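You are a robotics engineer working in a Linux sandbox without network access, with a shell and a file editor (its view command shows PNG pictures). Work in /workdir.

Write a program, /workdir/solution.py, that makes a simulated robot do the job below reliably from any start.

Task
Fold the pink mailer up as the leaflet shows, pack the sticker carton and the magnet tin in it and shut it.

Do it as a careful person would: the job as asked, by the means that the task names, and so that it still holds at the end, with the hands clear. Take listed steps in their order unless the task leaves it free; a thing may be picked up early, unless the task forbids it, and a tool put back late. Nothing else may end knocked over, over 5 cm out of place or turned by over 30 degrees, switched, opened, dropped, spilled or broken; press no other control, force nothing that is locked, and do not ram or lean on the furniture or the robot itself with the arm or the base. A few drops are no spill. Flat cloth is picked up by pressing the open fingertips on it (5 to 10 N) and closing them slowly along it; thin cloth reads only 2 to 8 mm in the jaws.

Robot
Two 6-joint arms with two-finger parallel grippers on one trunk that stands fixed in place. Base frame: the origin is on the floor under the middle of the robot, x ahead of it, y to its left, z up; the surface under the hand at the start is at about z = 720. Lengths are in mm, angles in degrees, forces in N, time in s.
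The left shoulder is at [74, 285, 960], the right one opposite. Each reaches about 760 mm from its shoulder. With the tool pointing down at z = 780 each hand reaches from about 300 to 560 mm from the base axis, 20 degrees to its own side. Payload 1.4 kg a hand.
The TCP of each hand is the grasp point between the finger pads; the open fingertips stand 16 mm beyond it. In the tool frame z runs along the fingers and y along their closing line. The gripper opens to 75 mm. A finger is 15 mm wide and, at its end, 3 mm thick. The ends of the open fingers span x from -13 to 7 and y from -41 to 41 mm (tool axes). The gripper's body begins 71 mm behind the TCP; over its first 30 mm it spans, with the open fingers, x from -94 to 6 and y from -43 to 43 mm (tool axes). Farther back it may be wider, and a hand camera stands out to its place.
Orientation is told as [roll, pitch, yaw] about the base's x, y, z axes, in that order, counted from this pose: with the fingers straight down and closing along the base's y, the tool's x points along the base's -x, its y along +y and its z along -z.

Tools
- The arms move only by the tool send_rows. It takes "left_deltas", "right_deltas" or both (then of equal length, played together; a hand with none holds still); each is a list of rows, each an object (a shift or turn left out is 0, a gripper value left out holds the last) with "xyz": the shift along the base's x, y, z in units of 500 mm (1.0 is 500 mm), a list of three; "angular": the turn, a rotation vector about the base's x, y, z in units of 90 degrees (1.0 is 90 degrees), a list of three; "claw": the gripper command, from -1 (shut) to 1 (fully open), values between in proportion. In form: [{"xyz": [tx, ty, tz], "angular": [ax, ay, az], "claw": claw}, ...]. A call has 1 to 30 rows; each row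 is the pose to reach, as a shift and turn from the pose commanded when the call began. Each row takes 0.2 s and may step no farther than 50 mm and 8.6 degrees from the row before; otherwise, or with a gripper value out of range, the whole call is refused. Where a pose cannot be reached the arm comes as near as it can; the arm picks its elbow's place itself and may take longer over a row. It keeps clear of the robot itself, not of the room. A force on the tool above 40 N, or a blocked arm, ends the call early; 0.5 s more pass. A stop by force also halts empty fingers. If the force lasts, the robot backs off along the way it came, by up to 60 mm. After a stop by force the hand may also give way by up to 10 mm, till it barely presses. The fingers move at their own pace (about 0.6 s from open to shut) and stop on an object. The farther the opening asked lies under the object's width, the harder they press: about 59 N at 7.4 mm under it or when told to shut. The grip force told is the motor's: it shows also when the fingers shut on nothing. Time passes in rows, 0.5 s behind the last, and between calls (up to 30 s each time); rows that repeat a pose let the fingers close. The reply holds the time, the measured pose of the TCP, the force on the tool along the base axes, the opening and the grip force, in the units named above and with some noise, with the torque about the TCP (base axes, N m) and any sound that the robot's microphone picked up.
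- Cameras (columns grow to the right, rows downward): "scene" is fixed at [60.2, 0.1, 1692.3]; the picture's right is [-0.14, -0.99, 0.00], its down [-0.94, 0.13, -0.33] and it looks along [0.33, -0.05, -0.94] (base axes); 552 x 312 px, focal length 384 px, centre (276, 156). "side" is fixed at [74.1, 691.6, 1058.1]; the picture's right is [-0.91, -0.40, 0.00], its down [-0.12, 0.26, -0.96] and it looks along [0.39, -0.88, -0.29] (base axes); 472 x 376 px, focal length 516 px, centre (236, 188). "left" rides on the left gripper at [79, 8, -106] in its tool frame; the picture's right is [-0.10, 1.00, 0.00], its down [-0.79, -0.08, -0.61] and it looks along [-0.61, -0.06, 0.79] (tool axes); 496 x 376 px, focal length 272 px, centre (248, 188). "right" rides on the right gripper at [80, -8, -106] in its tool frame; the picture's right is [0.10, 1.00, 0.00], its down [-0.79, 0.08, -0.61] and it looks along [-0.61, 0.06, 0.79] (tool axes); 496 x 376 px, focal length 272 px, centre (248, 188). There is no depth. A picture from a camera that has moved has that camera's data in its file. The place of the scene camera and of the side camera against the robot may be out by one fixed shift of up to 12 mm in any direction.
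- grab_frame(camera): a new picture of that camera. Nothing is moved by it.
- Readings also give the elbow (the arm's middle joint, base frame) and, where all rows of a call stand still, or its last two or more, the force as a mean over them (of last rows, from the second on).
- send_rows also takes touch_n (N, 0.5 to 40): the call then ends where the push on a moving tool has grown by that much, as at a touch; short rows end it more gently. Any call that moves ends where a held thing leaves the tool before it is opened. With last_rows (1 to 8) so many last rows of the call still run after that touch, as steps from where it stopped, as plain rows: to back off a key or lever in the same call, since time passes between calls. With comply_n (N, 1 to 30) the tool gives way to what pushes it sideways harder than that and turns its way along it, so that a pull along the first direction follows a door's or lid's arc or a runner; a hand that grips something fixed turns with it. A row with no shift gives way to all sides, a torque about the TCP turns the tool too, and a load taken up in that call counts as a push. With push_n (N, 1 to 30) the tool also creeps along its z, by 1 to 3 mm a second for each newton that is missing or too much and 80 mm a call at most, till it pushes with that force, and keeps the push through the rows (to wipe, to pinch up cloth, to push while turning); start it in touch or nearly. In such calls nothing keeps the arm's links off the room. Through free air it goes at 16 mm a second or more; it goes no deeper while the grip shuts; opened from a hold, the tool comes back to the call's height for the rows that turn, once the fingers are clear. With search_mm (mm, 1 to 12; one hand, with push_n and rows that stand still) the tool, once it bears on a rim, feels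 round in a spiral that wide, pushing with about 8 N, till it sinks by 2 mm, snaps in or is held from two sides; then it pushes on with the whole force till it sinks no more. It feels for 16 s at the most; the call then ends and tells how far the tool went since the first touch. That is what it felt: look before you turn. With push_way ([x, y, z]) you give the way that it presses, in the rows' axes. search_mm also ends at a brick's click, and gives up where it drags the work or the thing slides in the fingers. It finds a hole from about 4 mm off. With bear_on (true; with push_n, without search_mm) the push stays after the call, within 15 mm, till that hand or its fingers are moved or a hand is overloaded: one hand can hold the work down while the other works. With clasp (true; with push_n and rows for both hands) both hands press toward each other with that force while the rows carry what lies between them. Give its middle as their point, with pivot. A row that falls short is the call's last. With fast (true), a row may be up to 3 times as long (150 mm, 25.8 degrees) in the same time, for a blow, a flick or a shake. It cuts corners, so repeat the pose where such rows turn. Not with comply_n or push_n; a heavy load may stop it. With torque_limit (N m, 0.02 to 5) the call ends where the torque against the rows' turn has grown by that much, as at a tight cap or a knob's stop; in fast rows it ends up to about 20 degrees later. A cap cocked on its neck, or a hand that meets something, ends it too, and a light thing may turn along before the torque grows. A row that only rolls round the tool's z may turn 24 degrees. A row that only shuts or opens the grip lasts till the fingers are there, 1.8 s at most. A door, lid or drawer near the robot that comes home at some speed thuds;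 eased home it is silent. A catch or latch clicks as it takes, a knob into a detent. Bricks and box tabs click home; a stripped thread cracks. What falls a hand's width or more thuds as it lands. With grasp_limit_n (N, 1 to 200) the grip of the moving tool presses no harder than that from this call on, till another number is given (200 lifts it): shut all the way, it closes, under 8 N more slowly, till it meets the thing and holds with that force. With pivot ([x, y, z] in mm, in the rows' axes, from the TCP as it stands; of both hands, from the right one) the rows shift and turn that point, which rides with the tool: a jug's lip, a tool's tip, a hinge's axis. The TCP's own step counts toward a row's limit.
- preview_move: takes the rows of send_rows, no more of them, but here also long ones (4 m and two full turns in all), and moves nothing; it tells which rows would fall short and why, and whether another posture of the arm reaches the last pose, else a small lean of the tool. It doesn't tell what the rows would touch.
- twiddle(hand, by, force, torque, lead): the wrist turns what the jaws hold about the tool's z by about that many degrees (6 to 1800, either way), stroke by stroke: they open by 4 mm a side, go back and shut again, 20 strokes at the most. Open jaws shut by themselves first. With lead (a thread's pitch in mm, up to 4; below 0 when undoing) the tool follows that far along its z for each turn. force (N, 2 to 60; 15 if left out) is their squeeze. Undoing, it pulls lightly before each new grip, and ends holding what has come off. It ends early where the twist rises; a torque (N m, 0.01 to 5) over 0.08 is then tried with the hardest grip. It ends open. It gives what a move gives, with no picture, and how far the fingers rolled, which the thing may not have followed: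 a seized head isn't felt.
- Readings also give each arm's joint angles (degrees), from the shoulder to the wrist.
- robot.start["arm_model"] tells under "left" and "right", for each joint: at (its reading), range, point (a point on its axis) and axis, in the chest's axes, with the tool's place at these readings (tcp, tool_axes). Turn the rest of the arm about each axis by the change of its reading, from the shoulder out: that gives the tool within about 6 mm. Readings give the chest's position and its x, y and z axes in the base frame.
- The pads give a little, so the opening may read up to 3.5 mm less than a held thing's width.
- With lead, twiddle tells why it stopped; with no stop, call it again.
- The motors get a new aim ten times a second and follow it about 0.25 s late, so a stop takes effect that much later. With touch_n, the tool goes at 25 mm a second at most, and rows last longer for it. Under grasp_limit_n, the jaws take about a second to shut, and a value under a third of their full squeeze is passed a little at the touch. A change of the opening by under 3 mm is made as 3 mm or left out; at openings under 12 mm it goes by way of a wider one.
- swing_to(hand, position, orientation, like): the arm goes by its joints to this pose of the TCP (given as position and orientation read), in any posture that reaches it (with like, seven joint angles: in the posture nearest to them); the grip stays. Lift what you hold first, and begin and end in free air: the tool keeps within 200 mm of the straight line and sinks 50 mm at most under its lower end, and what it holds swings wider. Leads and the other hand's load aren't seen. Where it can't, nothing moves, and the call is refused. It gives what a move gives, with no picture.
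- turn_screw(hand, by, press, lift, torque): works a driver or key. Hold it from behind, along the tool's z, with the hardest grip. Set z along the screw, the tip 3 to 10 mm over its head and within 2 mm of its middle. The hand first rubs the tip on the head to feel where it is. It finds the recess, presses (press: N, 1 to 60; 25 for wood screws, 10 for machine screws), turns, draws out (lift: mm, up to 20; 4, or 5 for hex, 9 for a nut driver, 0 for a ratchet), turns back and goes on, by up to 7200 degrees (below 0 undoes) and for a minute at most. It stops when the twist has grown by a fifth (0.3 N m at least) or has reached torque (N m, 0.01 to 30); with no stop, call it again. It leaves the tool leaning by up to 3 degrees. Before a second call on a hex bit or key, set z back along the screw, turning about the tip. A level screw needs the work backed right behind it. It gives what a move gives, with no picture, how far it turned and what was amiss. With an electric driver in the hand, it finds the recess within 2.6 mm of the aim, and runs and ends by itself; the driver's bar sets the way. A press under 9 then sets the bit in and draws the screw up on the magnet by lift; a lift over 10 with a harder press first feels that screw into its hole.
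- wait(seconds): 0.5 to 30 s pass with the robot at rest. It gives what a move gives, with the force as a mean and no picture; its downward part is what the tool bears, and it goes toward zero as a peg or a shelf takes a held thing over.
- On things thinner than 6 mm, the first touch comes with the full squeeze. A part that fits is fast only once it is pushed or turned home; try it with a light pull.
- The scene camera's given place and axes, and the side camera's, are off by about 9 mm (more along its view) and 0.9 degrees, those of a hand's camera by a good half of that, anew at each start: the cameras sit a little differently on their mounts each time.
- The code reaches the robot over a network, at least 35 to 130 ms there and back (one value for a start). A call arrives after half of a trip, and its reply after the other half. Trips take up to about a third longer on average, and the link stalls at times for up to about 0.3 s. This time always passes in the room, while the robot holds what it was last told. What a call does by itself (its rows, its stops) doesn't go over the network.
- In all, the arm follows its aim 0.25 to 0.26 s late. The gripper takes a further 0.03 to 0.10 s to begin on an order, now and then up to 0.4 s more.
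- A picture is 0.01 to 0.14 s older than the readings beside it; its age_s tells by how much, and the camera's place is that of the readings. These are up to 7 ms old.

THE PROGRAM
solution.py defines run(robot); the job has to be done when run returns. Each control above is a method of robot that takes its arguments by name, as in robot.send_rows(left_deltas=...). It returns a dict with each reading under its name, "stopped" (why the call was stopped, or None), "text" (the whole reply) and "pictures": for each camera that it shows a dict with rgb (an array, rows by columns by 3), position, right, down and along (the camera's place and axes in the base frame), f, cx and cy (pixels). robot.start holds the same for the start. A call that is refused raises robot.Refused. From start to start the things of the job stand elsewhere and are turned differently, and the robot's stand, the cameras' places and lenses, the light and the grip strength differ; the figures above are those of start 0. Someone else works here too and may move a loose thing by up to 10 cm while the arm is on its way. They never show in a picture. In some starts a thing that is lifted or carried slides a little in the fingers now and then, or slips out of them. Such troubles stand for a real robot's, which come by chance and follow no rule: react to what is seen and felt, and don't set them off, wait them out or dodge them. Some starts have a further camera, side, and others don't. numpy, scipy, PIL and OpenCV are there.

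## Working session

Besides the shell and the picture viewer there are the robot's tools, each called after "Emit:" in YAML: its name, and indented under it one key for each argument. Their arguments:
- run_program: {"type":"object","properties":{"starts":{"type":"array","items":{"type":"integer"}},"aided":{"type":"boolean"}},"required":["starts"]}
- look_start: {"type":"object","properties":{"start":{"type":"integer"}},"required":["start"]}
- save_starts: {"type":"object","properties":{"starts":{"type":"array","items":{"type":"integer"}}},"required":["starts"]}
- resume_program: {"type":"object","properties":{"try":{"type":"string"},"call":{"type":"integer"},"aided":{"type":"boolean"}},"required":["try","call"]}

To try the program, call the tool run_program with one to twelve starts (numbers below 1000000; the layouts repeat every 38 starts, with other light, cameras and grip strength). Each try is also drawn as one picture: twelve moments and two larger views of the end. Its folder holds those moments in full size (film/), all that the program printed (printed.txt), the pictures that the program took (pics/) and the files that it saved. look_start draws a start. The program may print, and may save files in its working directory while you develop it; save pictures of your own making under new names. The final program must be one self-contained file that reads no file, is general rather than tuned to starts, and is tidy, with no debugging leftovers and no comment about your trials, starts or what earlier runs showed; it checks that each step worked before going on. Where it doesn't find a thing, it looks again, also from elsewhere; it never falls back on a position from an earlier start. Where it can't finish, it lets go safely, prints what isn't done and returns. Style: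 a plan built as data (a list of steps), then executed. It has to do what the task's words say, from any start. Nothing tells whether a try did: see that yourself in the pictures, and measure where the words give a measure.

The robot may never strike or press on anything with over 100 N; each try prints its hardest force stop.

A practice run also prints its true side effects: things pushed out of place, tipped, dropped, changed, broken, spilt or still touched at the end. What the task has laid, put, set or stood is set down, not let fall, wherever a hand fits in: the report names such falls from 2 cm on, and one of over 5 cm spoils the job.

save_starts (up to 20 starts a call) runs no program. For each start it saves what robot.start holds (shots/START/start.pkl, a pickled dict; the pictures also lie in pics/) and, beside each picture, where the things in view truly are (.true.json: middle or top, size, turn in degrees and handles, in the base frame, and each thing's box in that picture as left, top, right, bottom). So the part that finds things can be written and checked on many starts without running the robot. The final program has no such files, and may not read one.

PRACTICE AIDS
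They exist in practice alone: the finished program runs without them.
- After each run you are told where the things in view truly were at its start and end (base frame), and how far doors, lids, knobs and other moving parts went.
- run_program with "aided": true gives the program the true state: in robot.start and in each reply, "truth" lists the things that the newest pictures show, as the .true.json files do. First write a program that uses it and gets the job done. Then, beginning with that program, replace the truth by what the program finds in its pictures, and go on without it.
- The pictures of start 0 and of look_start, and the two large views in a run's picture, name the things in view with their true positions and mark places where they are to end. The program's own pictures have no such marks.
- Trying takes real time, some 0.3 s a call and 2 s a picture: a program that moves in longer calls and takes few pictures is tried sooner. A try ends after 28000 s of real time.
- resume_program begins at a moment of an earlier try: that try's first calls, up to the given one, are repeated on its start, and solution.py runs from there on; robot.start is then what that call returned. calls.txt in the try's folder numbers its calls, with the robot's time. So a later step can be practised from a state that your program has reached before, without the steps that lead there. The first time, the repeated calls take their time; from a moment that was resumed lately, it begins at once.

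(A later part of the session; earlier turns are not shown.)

```bash
cd /workdir && sed -n 1010,1500p solution.py
```

```text
        best = (-np.inf, None)
        for poses in sorted(routes, key=length):
            joints = [arm.joints_for(pose) for pose in [start] + poses]
            least = np.inf
            for q in (a + share * (b - a) for a, b in zip(joints, joints[1:]) for share in np.arange(1, 13) / 12):
                least = min(least, self.room(hand, arm.at_joints(q), width, obstacles))
                if least < best[0]:
                    break
            if least >= needed:
                return poses
            if least > best[0]:
                best = (least, poses)
        return best[1]

    def go(self, hand, pose, width=None):
        """Takes a hand through free air to a pose."""
        arm = self.arms[hand]
        width = arm.opening if width is None else width
        if arm.margin(pose) < -3:
            raise Trouble(f"the {hand} hand cannot reach")
        for _ in range(2):
            if np.any(np.array(apart(arm.aim, pose)) > 0.5) or width != arm.opening:
                if self.rig.travel(hand, self.route(hand, pose, width), width):
                    break
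            if apart(arm.pose, pose)[0] < 15:
                return
            self.rig.aim_anew(arm, self.rig.reply)
        raise Trouble(f"the {hand} hand met something on its way")

    def watch(self, hand, target=None):
        """Takes a hand to where its camera looks at the mailer from its own side."""
        arm = self.arms[hand]
        target = apply(self.mailer.place, (0, 15, 40)) if target is None else target
        obstacles = np.vstack([self.obstacles(), self.arms[other(hand)].balls()])
        for distance in range(340, 560, 25):
            for ahead in (0.15, 0.4, -0.1, 0.7):
                pose = tool_at(target, (ahead, -0.75 * arm.side, -1), np.array([-1.0, 0.3 * arm.side, 0]))
                eye = target - distance * pose[:3, :3] @ unit([-0.35, 0, 0.94])
                pose = shifted(pose, eye - apply(pose, arm.mount[:3, 3]))
                if arm.margin(pose) > 5 and self.room(hand, pose, FULL_WIDTH, obstacles) > 45:
                    return self.go(hand, pose)
        return self.go(hand, PARKED[hand])

    def track(self, *ranges, hands=HANDS):
        """Looks at the mailer, and takes over its place and its angles, which may have changed within some ranges."""
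        for hand in hands:
            self.watch(hand)
        pictures = [self.rig.look(name) for name in ("scene", *hands)]
        fixed = {f"{side} {part}" for side in self.locked for part in SIDE_PARTS}
        fixed |= {"front", "back"} if self.locked == set(HANDS) else set()
        fit = make_out(pictures, self.mailer.but(dict.fromkeys(fixed, 90.0)), ranges, fixed)
        if fit.share() < 0.36:
            raise Trouble("the mailer is not to be made out")
        self.mailer = fit.mailer
        return fit

    def assume(self, angles):
        self.mailer = self.mailer.but(angles)

# ---------------------------------------------------------------- strokes
# Strokes are told in the mailer's frame, mirrored so that x points to one chosen end of it. An attitude is how far
# the wrist leans toward that end and toward the front, and how far the camera is turned from the front to that end.

NO_FORCE, FULL_GRIP = np.zeros(3), 200
Key = namedtuple("Key", "tip attitude width force", defaults=(0.0, NO_FORCE))
END = {"left": -1, "right": 1}
OUT, BACK = np.array([1.0, 0.0, 0.0]), np.array([0.0, 1.0, 0.0])


def ray(way, angle, length=1.0, toward=UP):
    """A way turned toward another, square to it, by an angle."""
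    return length * (np.cos(np.radians(angle)) * way + np.sin(np.radians(angle)) * toward)


def ramp(*points):
    return lambda angle: np.interp(angle, *zip(*points))


def ways_of(lean, pitch, roll):
    """The ways in which the fingers and the camera point."""
    return np.array([-np.tan(np.radians(lean)), np.tan(np.radians(pitch)), -1]), ray(-BACK, roll, 1, OUT)


def across(way, lean):
    """The attitude in which the fingers close along a way and the wrist leans that way."""
    return lean * way[0], -lean * way[1], 90 * abs(way[1])


class Hand:
    """One hand at work on the mailer as it lies now."""

    def __init__(self, job, name, end=None):
        self.job, self.rig, self.name, self.arm = job, job.rig, name, job.arms[name]
        self.mirror = np.array([end or END[name], 1, 1])

    def pose(self, key, place=None):
        ways = key.attitude if len(key.attitude) == 2 else ways_of(*key.attitude)
        return (self.job.mailer.place if place is None else place) @ tool_at(*(self.mirror * np.array([key.tip, *ways])))

    @property
    def tip(self):
        return self.mirror * apply(inverse(self.job.mailer.place), self.arm.tip)

    @property
    def push(self):
        return self.mirror * (self.arm.push() @ self.job.mailer.place[:3, :3])

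    def look(self, *ranges):
        return self.job.track(*ranges, hands=(self.name,))

    def stroke(self, keys, step=10.0, **options):
        axes = self.job.mailer.place[:3, :3] * self.mirror
        path = [(self.arm.pressing(self.pose(key), axes @ key.force), key.width) for key in keys]
        if self.rig.move({self.name: path}, step=step, **options):
            raise Trouble(f"the {self.name} hand was stopped")

    def follow(self, keys, most=6.0):
        """Goes through some poses one by one, each time with the force that the last one took."""
        for key in keys:
            self.stroke([key._replace(force=key.force + capped(self.push, most))])

    def drawn_back(self, pose, back):
        """A pose drawn back along the fingers, less far or upward where the arm's reach ends."""
        ways = [-share * back * way for way in (pose[:3, 2], unit(pose[:3, 2] - 0.6 * UP)) for share in (1, 0.8, 0.6)]
        return max((shifted(pose, way) for way in ways), key=lambda drawn: min(self.arm.margin(drawn), 3))

    def reach(self, key, back=45.0):
        """Comes to a pose in free air along the fingers."""
        pose = self.pose(key)
        self.job.go(self.name, self.drawn_back(pose, back), key.width)
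        self.stroke([key], 15)
        self.rig.settle({self.name: pose}, 1.5)

    def set_down(self, key):
        """Sets the fingertips down and keeps them pressed there."""
        free = key._replace(force=NO_FORCE)
        self.reach(free._replace(tip=key.tip + 10 * UP), 40)
        self.stroke([free._replace(tip=key.tip - 3 * UP), key], 6)

    def ease(self, force):
        """Presses down with less force where the fingertips are; a force below 0 lifts them a little."""
        self.rig.move({self.name: [self.arm.pressing(self.arm.pose, -force * UP)]}, step=8)

    def withdraw(self, back=70.0, width=None):
        """Stops pressing and draws the fingers straight back."""
        pose = self.arm.pose
        if width is not None:
            self.rig.move({self.name: [pose]}, step=15)
            self.grip(width, grasp_limit_n=FULL_GRIP)
        self.rig.move({self.name: [pose, self.drawn_back(pose, back)]}, step=15)

    def grip(self, width, **options):
        self.rig.move({self.name: [(self.arm.aim, width)]}, hold=2, **options)

    def sweep(self, crease, way, end, radius, lean, most=22.0):
        """Pushes a flap round its crease with the fingertips, leading them by the force it takes. Tells how far it got."""
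        angle = -90.0
        for _ in range(30):
            offset = self.tip - crease
            angle, last = (np.degrees(np.arctan2(offset @ UP, offset @ way)) + 60) % 360 - 60, angle
            force = max(0.0, self.push @ ray(way, angle + 90))
            if angle > end - 2 or force > most:
                break
            lead, more = (14, 0.5) if angle > last + 7 else (7, 2.5)
            self.stroke([Key(crease + ray(way, a, radius(a)), across(way, lean(a)), 0, ray(way, a + 82, force + more))
                         for a in np.linspace(angle, min(angle + lead, end + 2), 3)[1:]], 8)
        return angle

    def rock(self, crease, way, length, beyond):
        """Raises a flat flap a little: one finger stands beside its crease, the other, set down so far beyond its edge,
        takes that edge, and the hand rocks."""
        def key(angle, span, width=0.0, force=27.0):
            inner = crease + (length - min(span, held)) * way
            return Key(inner + ray(way, angle, span / 2), across(way, -angle), width, -force * UP)

        held = FULL_WIDTH - beyond
        self.set_down(key(-3, FULL_WIDTH, FULL_WIDTH))
        self.stroke([key(-3, held - 2)], hold=4, grasp_limit_n=16)
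        for angle in (8, 16, 24, 31):
            self.stroke([key(angle, held - 4)], 6, swing=4)
        self.grip(min(FULL_WIDTH, self.arm.width + 4))
        last = key(31, held - 3, FULL_WIDTH, 8)
        self.stroke([last], hold=2, grasp_limit_n=FULL_GRIP)
        self.stroke([Key(last.tip + 8 * way + rise * UP, across(way, lean), FULL_WIDTH)
                     for rise, lean in ((25, -25), (55, -5))], 30)

    def slip_under(self, crease, way, length, lean):
        """Slides the shut fingers along the table under the edge of a flap that is raised a little."""
        self.reach(Key(crease + (length + 16) * way + 10 * UP, across(way, lean)), 35)
        self.stroke([Key(crease + (length + out) * way + CARD / 2 * UP, across(way, lean)) for out in (11, -14)], 7)

# ---------------------------------------------------------------- moving the mailer

FACING = -90.0
LID_RANGES = {"back": range(60, 101, 10), "lid": range(-60, 31, 10)}


def stands_at(job, goal, within=(15, 5)):
    return np.all(np.array(apart(job.mailer.place, goal)) < within)


def fingertip_pose(arm, tip):
    """A pose with the fingertips at a point, leaning no more than the arm's reach asks for."""
    out = unit([tip[0] - 60, tip[1] - 300 * arm.side, 0])
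    poses = {lean: tool_at(tip, ray(-UP, lean, 1, out) - (0, 0.2 * arm.side, 0), np.array([-1, 0.5 * arm.side, 0]))
             for lean in range(0, 36, 5)}
    return poses[max(poses, key=lambda lean: min(arm.margin(poses[lean]), 18) - lean / 20)]


def drag_path(arm, places):
    """The poses of a hand whose fingertips ride on the blank, as far to the hand's side as it can follow."""
    surround = np.array([(0, 0), (16, 0), (-16, 0), (0, 16), (0, -16)])
    spots = [spot + CARD / 2 * UP for spot in CARD_GRID if panel_at(spot[:2] + surround).all()]

    def merit(spot):
        way = np.array([apply(place, spot) - apply(place, (0, 15, 0)) for place in places])
        return min(arm.side * way[:, 1].min(), 150) - 0.4 * abs(way[:, 0].mean()) + 2 * min(way[:, 0].min() + 90, 0)

    for spot in sorted(spots, key=merit, reverse=True):
        tips = [apply(place, spot) for place in places]
        first, last = fingertip_pose(arm, tips[0]), fingertip_pose(arm, tips[-1])
        poses = [between(first, last, share) for share in np.linspace(0, 1, len(places))]
        poses = [shifted(pose, tip - apply(pose, TIP)) for pose, tip in zip(poses, tips)]
        if min(map(arm.margin, poses)) > 10:
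            aims = [shifted(poses[0], 45 * UP)] + [arm.pressing(pose, 4 * unit(tips[-1] - tips[0]) - 7 * UP) for pose in poses]
            if all(arm.margin(aim) > 5 and beam_gap(arm.balls(aim)) > 8 for aim in aims):
                return poses
    raise Trouble(f"the {arm.name} hand cannot reach the blank")


def drag(job, goal):
    """Presses the fingertips of both hands on the flat blank and slides it to a place, clear of the leaflet."""
    rig, places = job.rig, [between(job.mailer.place, goal, share) for share in np.linspace(0, 1, 7)]
    places[1:] = [job.station(yaw_of(place), place[1, 3], place[0, 3]) for place in places[1:]]
    paths = {name: drag_path(arm, places) for name, arm in job.arms.items()}
    for name in HANDS:
        job.go(name, shifted(paths[name][0], 45 * UP), 0)
    rig.move({name: [shifted(path[0], 10 * UP)] for name, path in paths.items()})
    rig.settle({name: shifted(path[0], 10 * UP) for name, path in paths.items()}, 2, 1)
    rig.move({name: [job.arms[name].pressing(path[0], -7 * UP)] for name, path in paths.items()}, step=7)
    for stage in (1, 2, 3, 4, 5, 6, 6):
        rig.move({name: [arm.pressing(paths[name][stage], capped(arm.push() * (1, 1, 0), 4) - 7 * UP)]
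                  for name, arm in job.arms.items()}, step=12)
    rig.move({name: [arm.pose, shifted(arm.pose, 45 * UP)] for name, arm in job.arms.items()})
    job.mailer = job.mailer.but(place=places[-1])


def slide_blank(job, goal):
    """Drags the flat blank to a place, stroke by stroke."""
    for _ in range(8):
        if stands_at(job, goal):
            return
        share = 1 / np.ceil((np.array(apart(job.mailer.place, goal)) / (150, 48)).max())
        drag(job, between(job.mailer.place, goal, share))
        job.track()
    raise Trouble("the blank does not follow the fingers")


def on_front(job, lean):
    """The key with the fingers on both faces of the upright front wall."""
    front = 91.5 if job.locked else 88.5
    return Key(40 * OUT - FLOOR_Y * BACK + ray(-BACK, front, 39), (lean, 90 - front, 90), 0.5)


def take_front(job, hand, goal, lean):
    """Takes the front wall, stands it upright and sets the mailer to a place with it. Tells how the hand then holds it."""
    mailer, key = job.mailer, on_front(job, lean)
    hand.reach(key._replace(width=42), 55)
    hand.grip(0.5)
    job.rig.move({hand.name: [shifted(hand.pose(key, between(mailer.place, goal, share)), UP)
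                              for share in np.linspace(0, 1, 9)[1:]]}, step=15, swing=6)
    job.mailer = mailer.but({"front": 88.0}, goal)
    job.rig.settle({hand.name: hand.pose(key)}, 1.5)
    return key


@contextlib.contextmanager
def held_for(job, side, goal):
    """One hand sets the mailer to a place and holds it down by its front wall for the other hand, which is given."""
    worker, holder = Hand(job, side), Hand(job, other(side))
    job.go(side, PARKED[side])
    holder.stroke([take_front(job, holder, goal, 46)._replace(force=-15 * UP)], 6)
    worker.look(LID_RANGES)
    yield worker
    job.go(side, PARKED[side])
    holder.withdraw(60, 30)


def set_at(job, goal):
    """Sets the mailer to a place by its front wall, or as far toward it as a hand can reach."""
    names = HANDS if job.mailer.place[0, 0] + goal[0, 0] > -0.7 else HANDS[::-1]
    for share, sign, name in itertools.product((1, 0.5, 0.25), (1, -1), names):
        hand, places = Hand(job, name, sign * END[name]), (job.mailer.place, between(job.mailer.place, goal, share))
        poses = [shifted(hand.pose(on_front(job, 12), place), rise * UP) for place in places for rise in (0, 35)]
        if min(map(hand.arm.margin, poses)) > 3:
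            break
    else:
        raise Trouble("neither hand can reach the front wall")
    job.go(other(name), PARKED[other(name)])
    take_front(job, hand, places[1], 12)
    hand.withdraw(60, 36)
    job.track()


def bring(job, goal, within=(15, 5)):
    """Brings the mailer to a place: by its front wall once that stands."""
    if job.mailer.angles["front"] < 60:
        return slide_blank(job, goal)
    for _ in range(3):
        if stands_at(job, goal, within):
            return
        set_at(job, goal)
    if not stands_at(job, goal, 2 * np.array(within)):
        raise Trouble("the mailer does not follow the hand")

# ---------------------------------------------------------------- folding the box

STRIP_CREASE, STRIP_END = (TOP_X + INNER_X) / 2 * OUT, 61.0


def lay_crosswise(job):
    """Lays the mailer with its front toward one hand and its lid toward the other, and gives those hands."""
    end = -1 if job.mailer.place[0, 0] > 0 else 1
    bring(job, job.station(90 + 90 * end, 40 * end))
    return [Hand(job, name, end) for name in HANDS[::end]]


def hold(hand, tip, way, lean, against):
    """Holds the mailer down against a hand that works on a flap lying that way."""
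    hand.set_down(Key(tip + CARD * UP, across(-way, lean), 0, against * way - 28 * UP))


def start_flap(job, hand, name, crease, way, length):
    """Sees to it that a flap stands off the table far enough for the fingertips to get under it."""
    for farther in (0, 5, 9, -2):
        if job.mailer.angles[name] > 8:
            return
        hand.rock(crease, way, length, (FULL_WIDTH - length) / 2 - 3 + farther)
        job.assume({name: 12.0})
        job.track({name: range(0, 31, 6)})
    raise Trouble(f"the {name} flap stays flat")


def lay_over(hand, crease, way, radius, lean):
    """Pushes a wall over till it lies nearly flat on the floor, so that it springs back to upright."""
    hand.sweep(crease, way, 166, ramp((0, 50), (60, radius)), lean, most=24)
    hand.stroke([Key(crease + ray(way, angle, 45), across(way, lean(angle))) for angle in range(160, 50, -20)], 9)


def raise_front(job):
    worker, holder = lay_crosswise(job)
    crease, way = np.array([25, -FLOOR_Y, 0]), -BACK
    start_flap(job, worker, "front", crease, way, WALL)
    hold(holder, np.array([25, 28, 0]), way, 30, 3)
    worker.slip_under(crease, way, WALL, 50)
    lay_over(worker, crease, way, 45, ramp((20, 50), (80, 38)))
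    job.assume({"front": 90.0, "left front ear": -42.0, "right front ear": -42.0})
    worker.withdraw()
    holder.withdraw()


def raise_back(job):
    holder, worker = lay_crosswise(job)
    crease, way, attitude = np.array([25, FLOOR_Y, 0]), BACK, across(BACK, 45)
    if job.mailer.angles["back"] < 8:
        start_flap(job, worker, "tuck", np.array([25, TUCK_Y, 0]), way, TUCK_END - TUCK_Y)
    hold(holder, np.array([25, -16, 0]), way, 15, 6)
    worker.slip_under(crease, way, TUCK_END - FLOOR_Y - 3, 45)
    if job.mailer.angles["back"] < 40:
        worker.sweep(crease, way, 95, ramp((0, 200), (30, 190), (60, 165)), ramp((0, 45)))
        worker.stroke([Key(crease + ray(way, angle, radius), attitude) for angle, radius in ((60, 165), (25, 165), (10, 110))], 20)
    worker.stroke([Key(crease + ray(way, 15, 50), attitude)], 15)
    lay_over(worker, crease, way, 50, ramp((0, 45)))
    worker.stroke([Key(crease + out * way + 25 * UP, attitude) for out in (110, 200)], 20)
    job.assume({"back": 86.0, "lid": -36.0, "left back ear": -40.0, "right back ear": -40.0})
    holder.withdraw(90)


def fold_ear(job, hand, wall):
    """Pushes an ear round, low down so that its wall is not tilted, till it lies nearly against the wall."""
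    name, away = f"{hand.name} {wall} ear", BACK if wall == "back" else -BACK
    hinge = EAR_X * OUT + FLOOR_Y * away + ray(away, job.mailer.angles[wall], 14)

    def key(angle, force=0.0, off=7.0, radius=38.0):
        attitudes = ((50, 0, 0), (50, 30, -25), (32, 40, 25)) if wall == "back" else ((45, 15, 20), (45, 10, -20), (45, 10, -20))
        attitude = [np.interp(angle, (0, 90, 160), column) for column in zip(*attitudes)]
        push = ray(OUT, angle + 90, 1, -away)
        return Key(hinge + ray(OUT, angle, radius, -away) - off * push, attitude, 0, force * push)

    angle = job.mailer.angles[name]
    if angle > 35:
        hand.reach(key(angle, off=18, radius=32))
    else:
        outside = key(0, off=(EAR_END - EAR_X) * np.sin(np.radians(max(0, -angle))) + 20, radius=27)
        hand.reach(outside if wall == "back" else outside._replace(attitude=(38, 10, 80)))
        hand.stroke([key(0, 0.5, 15, 30), key(16, 0.6)])
        hand.follow([key(angle) for angle in (32, 48, 64)], 3)
        angle = 64
    hand.stroke([key(angle, 0.5 + angle / 100) for angle in np.linspace(angle, 166 if wall == "back" else 160, 8)[1:]])
    hand.stroke([key(angle, radius=29) for angle in (140, 120, 100, 80, 60)] + [key(55, off=35, radius=29)], 15)
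    job.assume({name: 85.0})


def ear_ranges(side):
    return [{f"{side} {wall} ear": range(-60, 151, 15)} for wall in ("front", "back")]


def ears_out(job, side):
    return [wall for wall in ("back", "front") if job.mailer.angles[f"{side} {wall} ear"] < 80]


def fold_ears(job, side):
    """Folds a side's ears in. The other hand holds the floor down and keeps the front wall from tilting inward."""
    bring(job, job.station(FACING, room=(218, -200 * END[side], 55)), (9, 5))
    worker, holder = Hand(job, side), Hand(job, other(side))
    pitch = np.interp(job.mailer.place[0, 3], (378, 405), (10, 22))
    key = Key(np.array([42, pitch - 49, CARD]), (0, pitch - 12, 0), 30, -22 * UP)
    holder.set_down(key)
    holder.stroke([key._replace(attitude=(0, pitch, 0))], swing=6)
    for wall in ears_out(job, side):
        fold_ear(job, worker, wall)
    worker.withdraw(50)
    holder.stroke([key], swing=6)
    holder.withdraw()


def hold_ear(job, holder, worker):
    """Takes a back ear, stands the back wall upright with it and presses the mailer down."""
    angle, crease = job.mailer.angles[f"{holder.name} back ear"], FLOOR_Y * BACK + CARD / 2 * UP

    def key(wall, width, force=NO_FORCE, lean=0.0):
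        tip = turn(OUT, wall - 90) @ (EAR_X * OUT + ray(OUT, angle, 34, -BACK) + CARD / 2 * UP)
        return Key(crease + tip, (lean, max(wall - 70, 0), 90 - angle), width, force)

    wall = min(job.mailer.angles["back"] + 2, 88)
    holder.reach(key(wall, 26), 70)
    for last in (False, False, True):
        holder.stroke([key(wall, 0.5)], hold=3)
        holder.stroke([key(90, 0.5, -3 * UP), key(90, 0.5, -22 * UP, -3)], 6, swing=4)
        job.assume({"back": 87.0})
        worker.look({"back": range(70, 96, 5)})
        if last or 83.5 < job.mailer.angles["back"] < 89.3:
            return
        wall = np.clip(wall + job.mailer.angles["back"] - 86.5, 66, 88)
        holder.ease(0)
        holder.grip(20)
        holder.stroke([key(wall, 20)], swing=6)
        job.rig.settle({holder.name: holder.pose(key(wall, 20))}, 1.5)


def cup(outer, roll, radius, slack=0.0, width=None, lean=None, force=NO_FORCE):
    """The key with one fingertip on the side's inner wall and the other behind its outer wall, or at a width and lean."""
    inner = FLOOR_X * OUT + ray(OUT, outer, WALL) + ray(OUT, outer + np.clip(roll - 20, 0, 90), INNER_X - TOP_X)
    inner += ray(OUT, outer + roll, radius) + ray(OUT, outer + roll - 90, CARD / 2) + CARD / 2 * UP
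    if width is None:
        span = (FLOOR_X + CARD / 2) * OUT + ray(OUT, outer, min(27, inner[2] - 2)) - inner
        width, lean = np.linalg.norm(span) + slack, np.degrees(np.arctan2(-span[2], span[0]))
    return Key(inner + ray(OUT, -lean, width / 2), (lean, 12, 0), width, force)


def peel(hand, crease, way, length):
    """Creases a flat flap by the friction of the shut fingertips on its edge, so that it stays raised a little."""
    attitude = across(way, 4)
    hand.set_down(Key(crease + (length + 11) * way, attitude, 0, -5 * UP))
    edge = crease + (length + 2.5) * way
    hand.stroke([Key(edge, attitude, 0, force) for force in (-3 * way - 5 * UP, -8 * way - 5 * UP, -8 * way)], 7)
    for angles in ((5, 10, 18), (28, 38), (43, 48)):
        hand.stroke([Key(crease + ray(way, angle, length + 2.5), attitude, 0, ray(way, angle, -9) + ray(way, angle + 90, 1.5))
                     for angle in angles], 7)
    hand.stroke([Key(crease + ray(way, angle, length + out), attitude) for angle, out in ((46, 6), (34, 22))], 12)


def roll_of(job, side):
    return job.mailer.angles[f"{side} top"] + job.mailer.angles[f"{side} inner"]


def side_ranges(side):
    return {f"{side} outer": range(0, 91, 15), f"{side} top, {side} inner": (0, 10, 20, 30, 45, 60, 90)}


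def stands(job, side):
    """Whether a side's outer wall stays upright, as it does only once the inner wall holds it."""
    return job.mailer.angles[f"{side} outer"] > 78


def crease_side(job, hand):
    """Sees to it that a side's outer wall is creased, by lifting the strip along an arc on which the fingertips need not slide."""
    for _ in range(4):
        outer, roll = job.mailer.angles[f"{hand.name} outer"], roll_of(job, hand.name)
        if outer > 18:
            return
```

```bash
cd /workdir && sed -n 1500,1970p solution.py
```

```text
            return
        if 2 * outer + roll < 5:
            peel(hand, STRIP_CREASE, OUT, STRIP_END)
            job.assume({f"{hand.name} top": 4.0, f"{hand.name} inner": 8.0})
        roll = max(30, roll + 10)
        hand.slip_under(STRIP_CREASE, OUT, STRIP_END, 50)
        hand.stroke([cup(angle, roll, 36, 0, 0, 50, -OUT) for angle in (8, 25)])
        hand.follow([cup(angle, roll, 36, 0, 0, 50) for angle in (45, 66)])
        hand.stroke([cup(angle, 30, 44, 0, 0, 50) for angle in (45, 25, 5)], 15)
        job.assume({f"{hand.name} outer": 30.0})
        hand.withdraw(45)
        hand.look(side_ranges(hand.name))
    raise Trouble(f"the {hand.name} side stays flat")


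def raise_side(job, hand):
    """Raises a side's creased outer wall with its inner wall between the open fingers."""
    def behind(outer, clear=0.0, force=0.0):
        tip = FLOOR_X * OUT + ray(OUT, outer, np.interp(outer, (45, 87), (40, 27))) + ray(OUT, outer - 90, CARD / 2 + clear)
        return Key(tip + CARD / 2 * UP - ray(OUT, -55, FULL_WIDTH / 2), (55, 12, 0), FULL_WIDTH, ray(OUT, outer + 90, force))

    outer = job.mailer.angles[f"{hand.name} outer"]
    if roll_of(job, hand.name) > 65:
        hand.reach(behind(outer, 5), 60)
        return hand.follow([behind(angle, 0, 0.5) for angle in np.linspace(outer, 87, 5)[1:]])
    hand.reach(cup(0, 20, 44, 0, 0, 50), 45)
    hand.stroke([cup(8, 30, 34, 0, 0, 50), cup(25, 30, 32, 0, 0, 50, -OUT)])
    hand.follow([cup(50, 35, 29, 0, 0, 52), cup(68, 40, 26, 0, 30, 55), cup(80, 45, 23, 0, 55, 55), cup(86, 60, 21, 0, 64, 55),
                 cup(87, 75, 25, 6)])


def astride(width, height, down=0.0, opening=None, pitch=12.0):
    """The key with the upright fingers on both faces of a side wall."""
    return Key(np.array([FLOOR_X + CARD / 2 - width / 2, 0, height]), (0, pitch, 0), width if opening is None else opening,
               -down * UP)


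def roll_inner_wall(hand):
    """Rolls the inner wall down over the ears."""
    hand.follow([cup(*values) for values in ((87, 90, 31, 4), (87, 105, 37), (88, 120, 43), (89, 135, 47), (90, 150, 48))])
    hand.stroke([astride(32, 15, 3)])
    hand.stroke([astride(14, 15, 0, 32)])


def seat_tabs(job, hand):
    """Squeezes the inner wall against the outer one and works it down in a light grip till its tabs click."""
    clicks = job.rig.clicks
    hand.grip(4, grasp_limit_n=FULL_GRIP)
    if not 2.5 * CARD < hand.arm.width < 5 * CARD:
        raise Trouble(f"the {hand.name} side's two walls are not between the fingers")
    for squeeze in (14, 20, 17):
        hand.stroke([astride(10, 17, 0, 14)], hold=2)
        hand.grip(0, grasp_limit_n=squeeze)
        for down, pitches in ((12, (12,)), (21, (12,)), (27, (12, 21, 3, 12)), (27, (21, 3, 21, 3, 12))):
            if job.rig.clicks == clicks and hand.tip[2] > 6:
                hand.stroke([astride(9.5, 12, down, 0, pitch) for pitch in pitches], swing=6)
        if job.rig.clicks > clicks:
            return


def fold_side(job, side):
    """Raises a side's outer wall, rolls its inner wall over the ears and presses the tabs into their slots."""
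    if ears_out(job, side) and not stands(job, side):
        return fold_ears(job, side)
    if not job.locked:
        set_at(job, job.station(FACING))
    bring(job, job.station(FACING), (15, 8))
    worker, holder = Hand(job, side), Hand(job, other(side))
    if job.locked:
        holder.set_down(Key(np.array([30, -12, CARD]), (12, 18, 0), 0, -2 * OUT - 27 * UP))
        worker.look()
    else:
        hold_ear(job, holder, worker)
    if stands(job, side):
        worker.reach(astride(14, 15, 0, 32), 70)
    else:
        job.rig.clicks = 0
        crease_side(job, worker)
        raise_side(job, worker)
        roll_inner_wall(worker)
    holder.ease(8)
    worker.grip(4, grasp_limit_n=40)
    if job.locked:
        holder.ease(-4)
    seat_tabs(job, worker)
    folded = {f"{side} {part}": 90.0 for part in SIDE_PARTS}
    job.assume(folded)
    worker.withdraw(68, 20)
    job.go(side, PARKED[side])
    holder.withdraw(80, None if job.locked else 24)
    job.track(side_ranges(side))
    for along in (0, -30, 30):
        if stands(job, side) and side not in job.locked:
            job.assume(folded)
            worker.set_down(Key(np.array([86.5, along, 63]), (0, 12, 90), 0, -22 * UP))
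            worker.withdraw(45)
            if job.rig.clicks >= 2:
                job.locked.add(side)

# ---------------------------------------------------------------- the lid

def lid_axes(job, angle=None):
    """The middle of the lid's hinge, the way from there along the lid, and the way its inside faces."""
    back, lid = job.mailer.angles["back"], job.mailer.angles["lid"] if angle is None else angle
    return FLOOR_Y * BACK + CARD / 2 * UP + ray(BACK, back, WALL), ray(BACK, back + lid), ray(BACK, back + lid + 90)


def fold_tuck(job):
    """Takes the tuck flap from the side and turns it over, letting the lid give way backward."""
    def key(lid, tuck, width=0.5):
        hinge, along, inward = lid_axes(job, lid)
        radial = ray(along, tuck, 1, inward)
        return Key(hinge + (TUCK_Y - LID_Y) * along + 27 * radial + 52 * OUT,
                   (-ray(radial, 60, 1, OUT), ray(radial, 150, 1, OUT)), width)

    with held_for(job, "right", job.station(FACING - 14.5, 45, 412)) as hand:
        lid, tuck = job.mailer.angles["lid"], job.mailer.angles["tuck"]
        hand.reach(key(lid, tuck, 40), 50)
        hand.grip(0.5)
        for angles in np.linspace((lid, tuck), (-55, 130), 7)[1:]:
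            hand.stroke([key(*angles)], 12, swing=6)
        hand.stroke([key(*angles) for angles in np.linspace((-55, 130), (-15, 70), 5)[1:]], 12, swing=6)
        job.assume({"lid": -25.0, "tuck": 65.0})
        hand.withdraw(60, 30)


def bend_wing(job, hand):
    """Takes a wing by its edge and turns it in, tipping the lid back so that the wrists stay apart."""
    def key(angle, width=0.5):
        hinge, along, inward = lid_axes(job, np.interp(angle, (job.mailer.angles[name], 100), (lid, min(lid, -44))))
        radial = ray(OUT, angle, 1, inward)
        slant = np.interp(angle, (0, 90), (20, 10))
        return Key(hinge + 60 * along + WING_X * OUT + 25 * radial,
                   (-ray(radial, slant, 1, along), -ray(radial, slant + 90, 1, along)), width)

    lid, name = job.mailer.angles["lid"], f"{hand.name} wing"
    hand.reach(key(job.mailer.angles[name], 36), 50)
    hand.grip(0.5)
    for angles in np.linspace(job.mailer.angles[name], 118, 9)[1:].reshape(-1, 2):
        hand.stroke([key(angle) for angle in angles], 12, swing=7)
    hand.stroke([key(angle) for angle in np.linspace(118, 62, 5)[1:]], 12, swing=7)
    job.assume({name: 58.0})
    hand.withdraw(60, 30)


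def flatten_wing(job, hand):
    """Pushes a half folded wing over with one finger while the other passes behind the lid, and squeezes it flat."""
    def key(out, depth, width, push=0.0, lift=0.0):
        return Key(hinge + 42 * along + out * OUT + (depth - width / 2) * inward,
                   (-ray(OUT, 13, 1, along), -ray(OUT, 103, 1, along)), width, lift * inward - push * OUT)

    hinge, along, inward = lid_axes(job)
    name = f"{hand.name} wing"
    hand.reach(key(WING_X + 12 + 32 / np.tan(np.radians(min(job.mailer.angles[name], 58))), 28, 52), 50)
    for values in ((95, 29, 52, 4, 1), (82, 30, 52, 6, 0.5), (68, 28, 46, 6), (56, 24, 36, 6), (46, 20, 28, 6)):
        hand.stroke([key(*values)])
    hand.grip(10)
    job.assume({name: 90.0})
    hand.stroke([key(50, 62, FULL_WIDTH)], hold=2)
    hand.stroke([key(120, 62, FULL_WIDTH)], 15)


def fold_wing(job, side):
    name = f"{side} wing"
    with held_for(job, side, job.station(FACING - 14 * END[side])) as hand:
        if job.mailer.angles[name] < 45:
            bend_wing(job, hand)
            hand.look(LID_RANGES, {name: range(0, 101, 10)})
        if job.mailer.angles[name] >= 45:
            flatten_wing(job, hand)


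def gape_of(job):
    return 180 - job.mailer.angles["back"] - job.mailer.angles["lid"]


def hold_ridge(holder):
    """Presses one finger on a side wall's top, with the other against its outer face so that it cannot slip inside."""
    key = Key(np.array([88, 3, 57]), (54, 18, 0), 12)
    holder.reach(key._replace(tip=key.tip + ray(OUT, 36, 18)), 40)
    holder.stroke([key._replace(tip=key.tip - ray(OUT, 36, 2)), key._replace(force=-23 * UP)], 6)


def on_lid(job, gape, reach, slope, width=FULL_WIDTH, down=0.0, back=0.0, lift=0.0):
    """The key with one fingertip on the lid, so far from its hinge, and the other at a slope beyond its front edge."""
    hinge, along, inward = lid_axes(job, 180 - gape - job.mailer.angles["back"])
    pointing = ray(along, slope + 90, 1, inward)
    return Key(hinge + reach * along - (CARD / 2 + lift) * inward + ray(along, slope, width / 2, inward) - 2.5 * pointing,
               (ray(pointing, 25, 1, -OUT), OUT), width, down * inward - back * along)


def tuck_in(job, hand, holder):
    """Swings the lid over with one finger and bends the tuck flap in behind the front wall with the other."""
    def swung(gape, **more):
        return key(gape, 97, gape - np.interp(gape, (40, 80), (14, 0)), **more)

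    key = partial(on_lid, job)
    hold_ridge(holder)
    if holder.push[2] > -12:
        raise Trouble(f"the {holder.name} hand has slipped off the side wall")
    hand.look()
    gape = gape_of(job)
    hand.reach(swung(gape, lift=np.interp(gape, (70, 115), (12, 22))), 70)
    for gapes in np.linspace(gape, 36, 8).reshape(-1, 2):
        hand.stroke([swung(gape, down=1.5) for gape in gapes])
    hand.stroke([key(36, 96, 22, 48, 1.5)], hold=3)
    hand.stroke([key(36, 96, 40, 42, 1.5)], swing=6)
    hand.stroke([key(36, 94, 60, 36, 1.5, 1)], swing=6)
    for gape, reach in ((36, 85), (35, 77), (27, 77), (19, 77)):
        if hand.arm.width > 44:
            raise Trouble("the fingers have caught the tuck flap by its edge")
        hand.follow([key(gape, reach, 60, 36)], 4)
        job.rig.settle({hand.name: hand.pose(key(gape, reach, 60, 36))}, 2, 2)
    hand.stroke([key(18, 78, 42, 46, 2.5, 1), key(17, 80, 17, 62, 2.5)], swing=6)
    holder.withdraw()


def shut_lid(job):
    """Tucks the flap in, unless it is in already, and presses the lid home."""
    hand, holder = Hand(job, "right"), Hand(job, "left")
    if gape_of(job) > 85:
        bring(job, job.station(FACING - 26, -10), (15, 4))
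    if gape_of(job) > 24:
        tuck_in(job, hand, holder)
    else:
        hand.reach(on_lid(job, 24, 82, 17, 62, lift=8), 50)
    for gape, down in ((12, 3), (6, 3), (0, 4), (0, 12), (0, 22)):
        hand.stroke([on_lid(job, gape, 82, gape, 62, down)])
    job.assume({"lid": 90.0, "tuck": 90.0})
    hand.withdraw(90)

# ---------------------------------------------------------------- the carton and the tin

THING_SIDE = {"carton": "left", "tin": "right"}
# Where a thing is set in the mailer, the hand's pitch there, and the least and most x and y at which its middle may lie.
Seat = namedtuple("Seat", "place pitch least most")
SEATS = {"carton": Seat(frame(turn(UP, 90), (-23, -1, CARD)), 20, (-50, -9), (-12, 26)),
         "tin": Seat(frame(turn(UP, 180), (44, 1, CARD)), 8, (28, -18), (56, 34))}
GENTLE_GRIP, GOOD_MATCH, ASIDE_Y = 8, 0.33, 385.0


def find_thing(job, name):
    """Looks for a thing all over the table, and from elsewhere if it is hidden."""
    for spot in (None, (260, 500, 960), (400, 330, 1020), (380, 130, 1020)):
        for hand in (THING_SIDE[name], other(THING_SIDE[name])):
            if spot is not None:
                job.go(hand, tool_at(np.multiply(spot, (1, job.arms[hand].side, 1)), (0.2, 0, -1), -OUT), FULL_WIDTH)
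            for camera in ("scene", hand):
                place, match = spot_thing(job.rig.look(camera), name, np.array([450.0, 0.0]), 600)
                if match > GOOD_MATCH:
                    job.things[name] = place
                    return place
            job.go(hand, PARKED[hand])
    raise Trouble(f"the {name} is not to be seen")


def best_grasp(job, name, place, pitches):
    """The hand, the turn of a thing's frame and the tool's pose in that frame with which the thing is best taken."""
    def merit(option):
        hand, place, grasp = option
        arm, pose = job.arms[hand], place @ grasp
        margin = min(arm.margin(shifted(pose, rise * UP)) for rise in (0, 85))
        if margin < 0:
            return margin - 500
        balls = arm.balls(pose, THING_WIDTH[name] + 14)
        return min(margin, 25) + 4 * min(gap(balls, obstacles), beam_gap(balls), 8) + 10 * (hand == THING_SIDE[name]) + 3 * place[0, 0]

    job.things.pop(name, None)
    obstacles = job.obstacles()
    job.things[name] = place
    places = [place @ frame(turn(UP, yaw)) for yaw in range(0, 360, 180 if name == "carton" else 20)]
    grasps = [tool_at(4.5 * UP, ray(-UP, pitch, 1, OUT), -OUT) for pitch in pitches]
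    return max(itertools.product(HANDS, places, grasps), key=merit)


def level_at(job, place):
    return TABLE_Z + CARD * (panel_at(apply(inverse(job.mailer.place), place[:3, 3])[:2]) == 1)


def look_down(job, hand, target):
    """Takes a picture of a point from as steeply above it as the arm allows."""
    arm, obstacles = job.arms[hand], job.obstacles()
    job.go(other(hand), PARKED[other(hand)])
    out = unit((target - (60, 300 * arm.side, 0)) * (1, 1, 0))
    for slope, roll in itertools.product(range(5, 46, 5), (90, -90, 60, -60, 0)):
        sight, camera_side = ray(-UP, slope, 1, out), turn(UP, roll) @ -out
        pose = tool_at(target, ray(sight, 17, 1, camera_side), camera_side)
        pose = shifted(pose, target - 260 * sight - apply(pose, arm.mount[:3, 3]))
        if arm.margin(pose) > 5 and job.room(hand, pose, FULL_WIDTH, obstacles) > 20:
            job.go(hand, pose, FULL_WIDTH)
            break
    return job.rig.look(hand)


def pick_up(job, name, pitches):
    """Finds a thing, looks at it closely and takes it gently. Tells the hand and its pose in the thing's frame."""
    hand, place, grasp = best_grasp(job, name, find_thing(job, name), pitches)
    for _ in range(3):
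        job.go(other(hand), PARKED[other(hand)])
        job.go(hand, shifted(place @ grasp, 80 * UP), FULL_WIDTH)
        seen, match = spot_thing(job.rig.look(hand), name, place[:3, 3], 120, level_at(job, place))
        if match < GOOD_MATCH:
            seen, match = spot_thing(look_down(job, hand, place[:3, 3]), name, place[:3, 3], 120, level_at(job, place))
        if match < GOOD_MATCH:
            raise Trouble(f"the {name} is no longer there")
        shift = np.linalg.norm(seen[:2, 3] - place[:2, 3])
        hand, place, grasp = best_grasp(job, name, seen, pitches)
        if shift < 12:
            break
    arm, pose = job.arms[hand], place @ grasp
    job.go(hand, shifted(pose, 80 * UP), FULL_WIDTH if place[2, 3] == TABLE_Z else THING_WIDTH[name] + 12)
    job.rig.move({hand: [shifted(pose, 24 * UP)]}, step=20)
    job.rig.settle({hand: shifted(pose, 24 * UP)}, 1.5)
    seen, match = spot_thing(job.rig.look(hand), name, place[:3, 3], 120, place[2, 3])
    if match <= 0 or apart(seen, place)[0] > 12:
        raise Trouble(f"the {name} has been moved")
    if job.rig.move({hand: [shifted(arm.aim, -26 * UP)]}, step=7) or arm.tip[2] > place[2, 3] + THING_HEIGHT - 4:
        raise Trouble(f"the fingers do not get round the {name}")
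    job.rig.settle({hand: pose}, 1.5, 2)
    job.rig.move({hand: [(arm.aim, 0)]}, hold=4, grasp_limit_n=GENTLE_GRIP)
    del job.things[name]
    job.carried = (hand, pose)
    return hand, grasp


def carry(job, name, goal, heights, pitches, detour=lambda start: []):
    """Takes a thing from wherever it lies and sets it down at a place, steadying it at some heights. Tells the hand."""
    def move(*poses, **options):
        if abs(arm.width - THING_WIDTH[name]) > 7 or job.rig.move({hand: list(poses)}, carrying=True, **options):
            raise Trouble(f"the {name} is not firmly in the fingers")

    hand, grasp = pick_up(job, name, pitches)
    arm, above = job.arms[hand], shifted(goal @ grasp, heights[0] * UP)
    move(shifted(arm.aim, heights[0] * UP), step=15)
    move(*[shifted(above, point - goal[:3, 3]) for point in detour(arm.tip)], above, step=25, swing=6)
    for height, lower in zip(heights, [*heights[1:], -3]):
        job.rig.settle({hand: shifted(goal @ grasp, height * UP)}, 1.5)
        move(shifted(arm.aim, (lower - height) * UP), step=7)
    move((arm.aim, THING_WIDTH[name] + 10), hold=2, grasp_limit_n=FULL_GRIP)
    job.carried = None
    job.rig.move({hand: [shifted(arm.aim, 90 * UP)]}, step=20)
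    return hand


def put_aside(job, name):
    """Sets a thing down where neither the blank nor the hands will come, unless it is there already."""
    find_thing(job, name)
    if not is_aside(job, name):
        goal = on_table(job.station(0)[0, 3] + 25, ASIDE_Y * job.arms[THING_SIDE[name]].side, 0)
        hand = carry(job, name, goal, (14,), (10, 22, -5))
        job.go(hand, PARKED[hand])
        find_thing(job, name)


def is_aside(job, name):
    return name in job.things and abs(job.things[name][1, 3]) > ASIDE_Y - 25


def pack(job, name):
    """Sets a thing on its seat in the mailer, coming in clear of the lid's wings, and looks at it there."""
    def before_the_wings(start):
        along = np.clip(apply(inverse(job.mailer.place), start)[0], -190, 190)
        return apply(job.mailer.place, [(along, -35, CARD), (seat.place[0, 3], -35, CARD)])

    seat = SEATS[name]
    job.track()
    bring(job, job.station(FACING), (40, 20))
    hand = carry(job, name, job.mailer.place @ seat.place, (82, 24), (seat.pitch,), before_the_wings)
    job.track()
    goal = (job.mailer.place @ seat.place)[:3, 3]
    seen, match = spot_thing(look_down(job, hand, goal), name, goal, 40, goal[2])
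    if match > GOOD_MATCH:
        middle = (inverse(job.mailer.place) @ seen)[:2, 3]
        if np.all((seat.least < middle) & (middle < seat.most)):
            job.packed.add(name)
    job.go(hand, PARKED[hand])

# ---------------------------------------------------------------- the plan

def survey(job):
    """Finds the blank, learns the arms and the cameras from it, and finds the leaflet."""
    for hand in HANDS:
        job.go(hand, PARKED[hand], FULL_WIDTH)
    job.mailer = calibrate(job.rig, find_blank(job.rig.look("scene")))
    job.leaflet = find_leaflet(job.rig.look("scene"), job.mailer)


def let_go(job):
    """Sets down what is carried, opens the hands and takes them clear."""
    if job.carried:
        hand, pose = job.carried
        if job.arms[hand].width > 30:
            job.rig.move({hand: [shifted(pose, (job.arms[hand].pose[2, 3] - pose[2, 3]) * UP), pose]}, step=12)
        job.carried = None
    for name, arm in job.arms.items():
        job.rig.move({name: [arm.pose]}, step=15)
        job.rig.move({name: [(arm.aim, min(FULL_WIDTH, arm.width + 16))]}, hold=2, grasp_limit_n=FULL_GRIP)
    for name, arm in job.arms.items():
        if arm.tip[2] < TABLE_Z + 190:
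            with contextlib.suppress(Trouble):
                job.rig.move({name: [shifted(arm.aim, -70 * arm.aim[:3, 2])]}, step=15)
    for name in HANDS:
        with contextlib.suppress(Trouble):
            job.go(name, PARKED[name])


def folded(name, least):
    return lambda job: job.mailer.angles[name] >= least


# A step: its name, what does it, the ranges in which to look for the angles that it changes, and what shows that it is done.
Step = namedtuple("Step", "name act ranges done tries", defaults=(5,))

PLAN = [
    Step("find the blank and the leaflet", survey, None, lambda job: job.leaflet is not None),
    *[Step(f"put the {name} out of the way", partial(put_aside, name=name), None, partial(is_aside, name=name), 8)
      for name in THING_SIDE],
    Step("raise the front wall", raise_front,
         [{"front": range(0, 131, 10)}] + [{f"{side} front ear": range(-75, 1, 15)} for side in HANDS], folded("front", 80)),
    Step("raise the back wall", raise_back,
         [{"back": range(0, 111, 10), "lid": range(-60, 16, 15)}] + [{f"{side} back ear": range(-75, 1, 15)} for side in HANDS],
         folded("back", 78)),
    *[Step(f"fold the {side} ears in", partial(fold_ears, side=side), [LID_RANGES] + ear_ranges(side),
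           lambda job, side=side: not ears_out(job, side)) for side in HANDS[::-1]],
    *[Step(f"fold and lock the {side} side", partial(fold_side, side=side), [LID_RANGES, side_ranges(side)] + ear_ranges(side),
           lambda job, side=side: side in job.locked, 6) for side in HANDS[::-1]],
    Step("fold the left wing", partial(fold_wing, side="left"), [LID_RANGES, {"left wing": range(0, 121, 10)}],
         folded("left wing", 84)),
    Step("fold the tuck flap", fold_tuck, [LID_RANGES, {"tuck": range(0, 121, 10)}], folded("tuck", 52)),
    Step("fold the right wing", partial(fold_wing, side="right"), [LID_RANGES, {"right wing": range(0, 121, 10)}],
         folded("right wing", 84)),
    *[Step(f"pack the {name}", partial(pack, name=name), None, lambda job, name=name: name in job.packed, 8)
      for name in THING_SIDE],
    Step("shut the lid", shut_lid, [{"lid": range(-40, 96, 9), "tuck": (65, 90)}], lambda job: gape_of(job) < 13),
]


def attempt(job, step, action):
    """Tells whether an action went through. Where it did not, the hands let go."""
    try:
        action(job)
    except (Trouble, job.rig.robot.Refused) as trouble:
        print(f"Trying to {step.name}: {trouble}")
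        let_go(job)
        return False
    return True


def carry_out(job, step):
    """Does a step and looks at what came of it, till it is done or its tries are used up."""
    seen = True
    for _ in range(step.tries):
        if seen and step.done(job):
            break
        if seen:
            attempt(job, step, step.act)
        seen = step.ranges is None or attempt(job, step, lambda job: job.track(*step.ranges))
    return seen and step.done(job)


def run(robot):
    job = Job(robot)
    for number, step in enumerate(PLAN):
        if not carry_out(job, step):
            print("Not done:", "; ".join(step.name for step in PLAN[number:]))
            break
    else:
        print("The mailer is folded, packed and shut.")
    let_go(job)
```

```bash
cd /workdir && cp solution.py final_085.py
```

```text
(no output)
```

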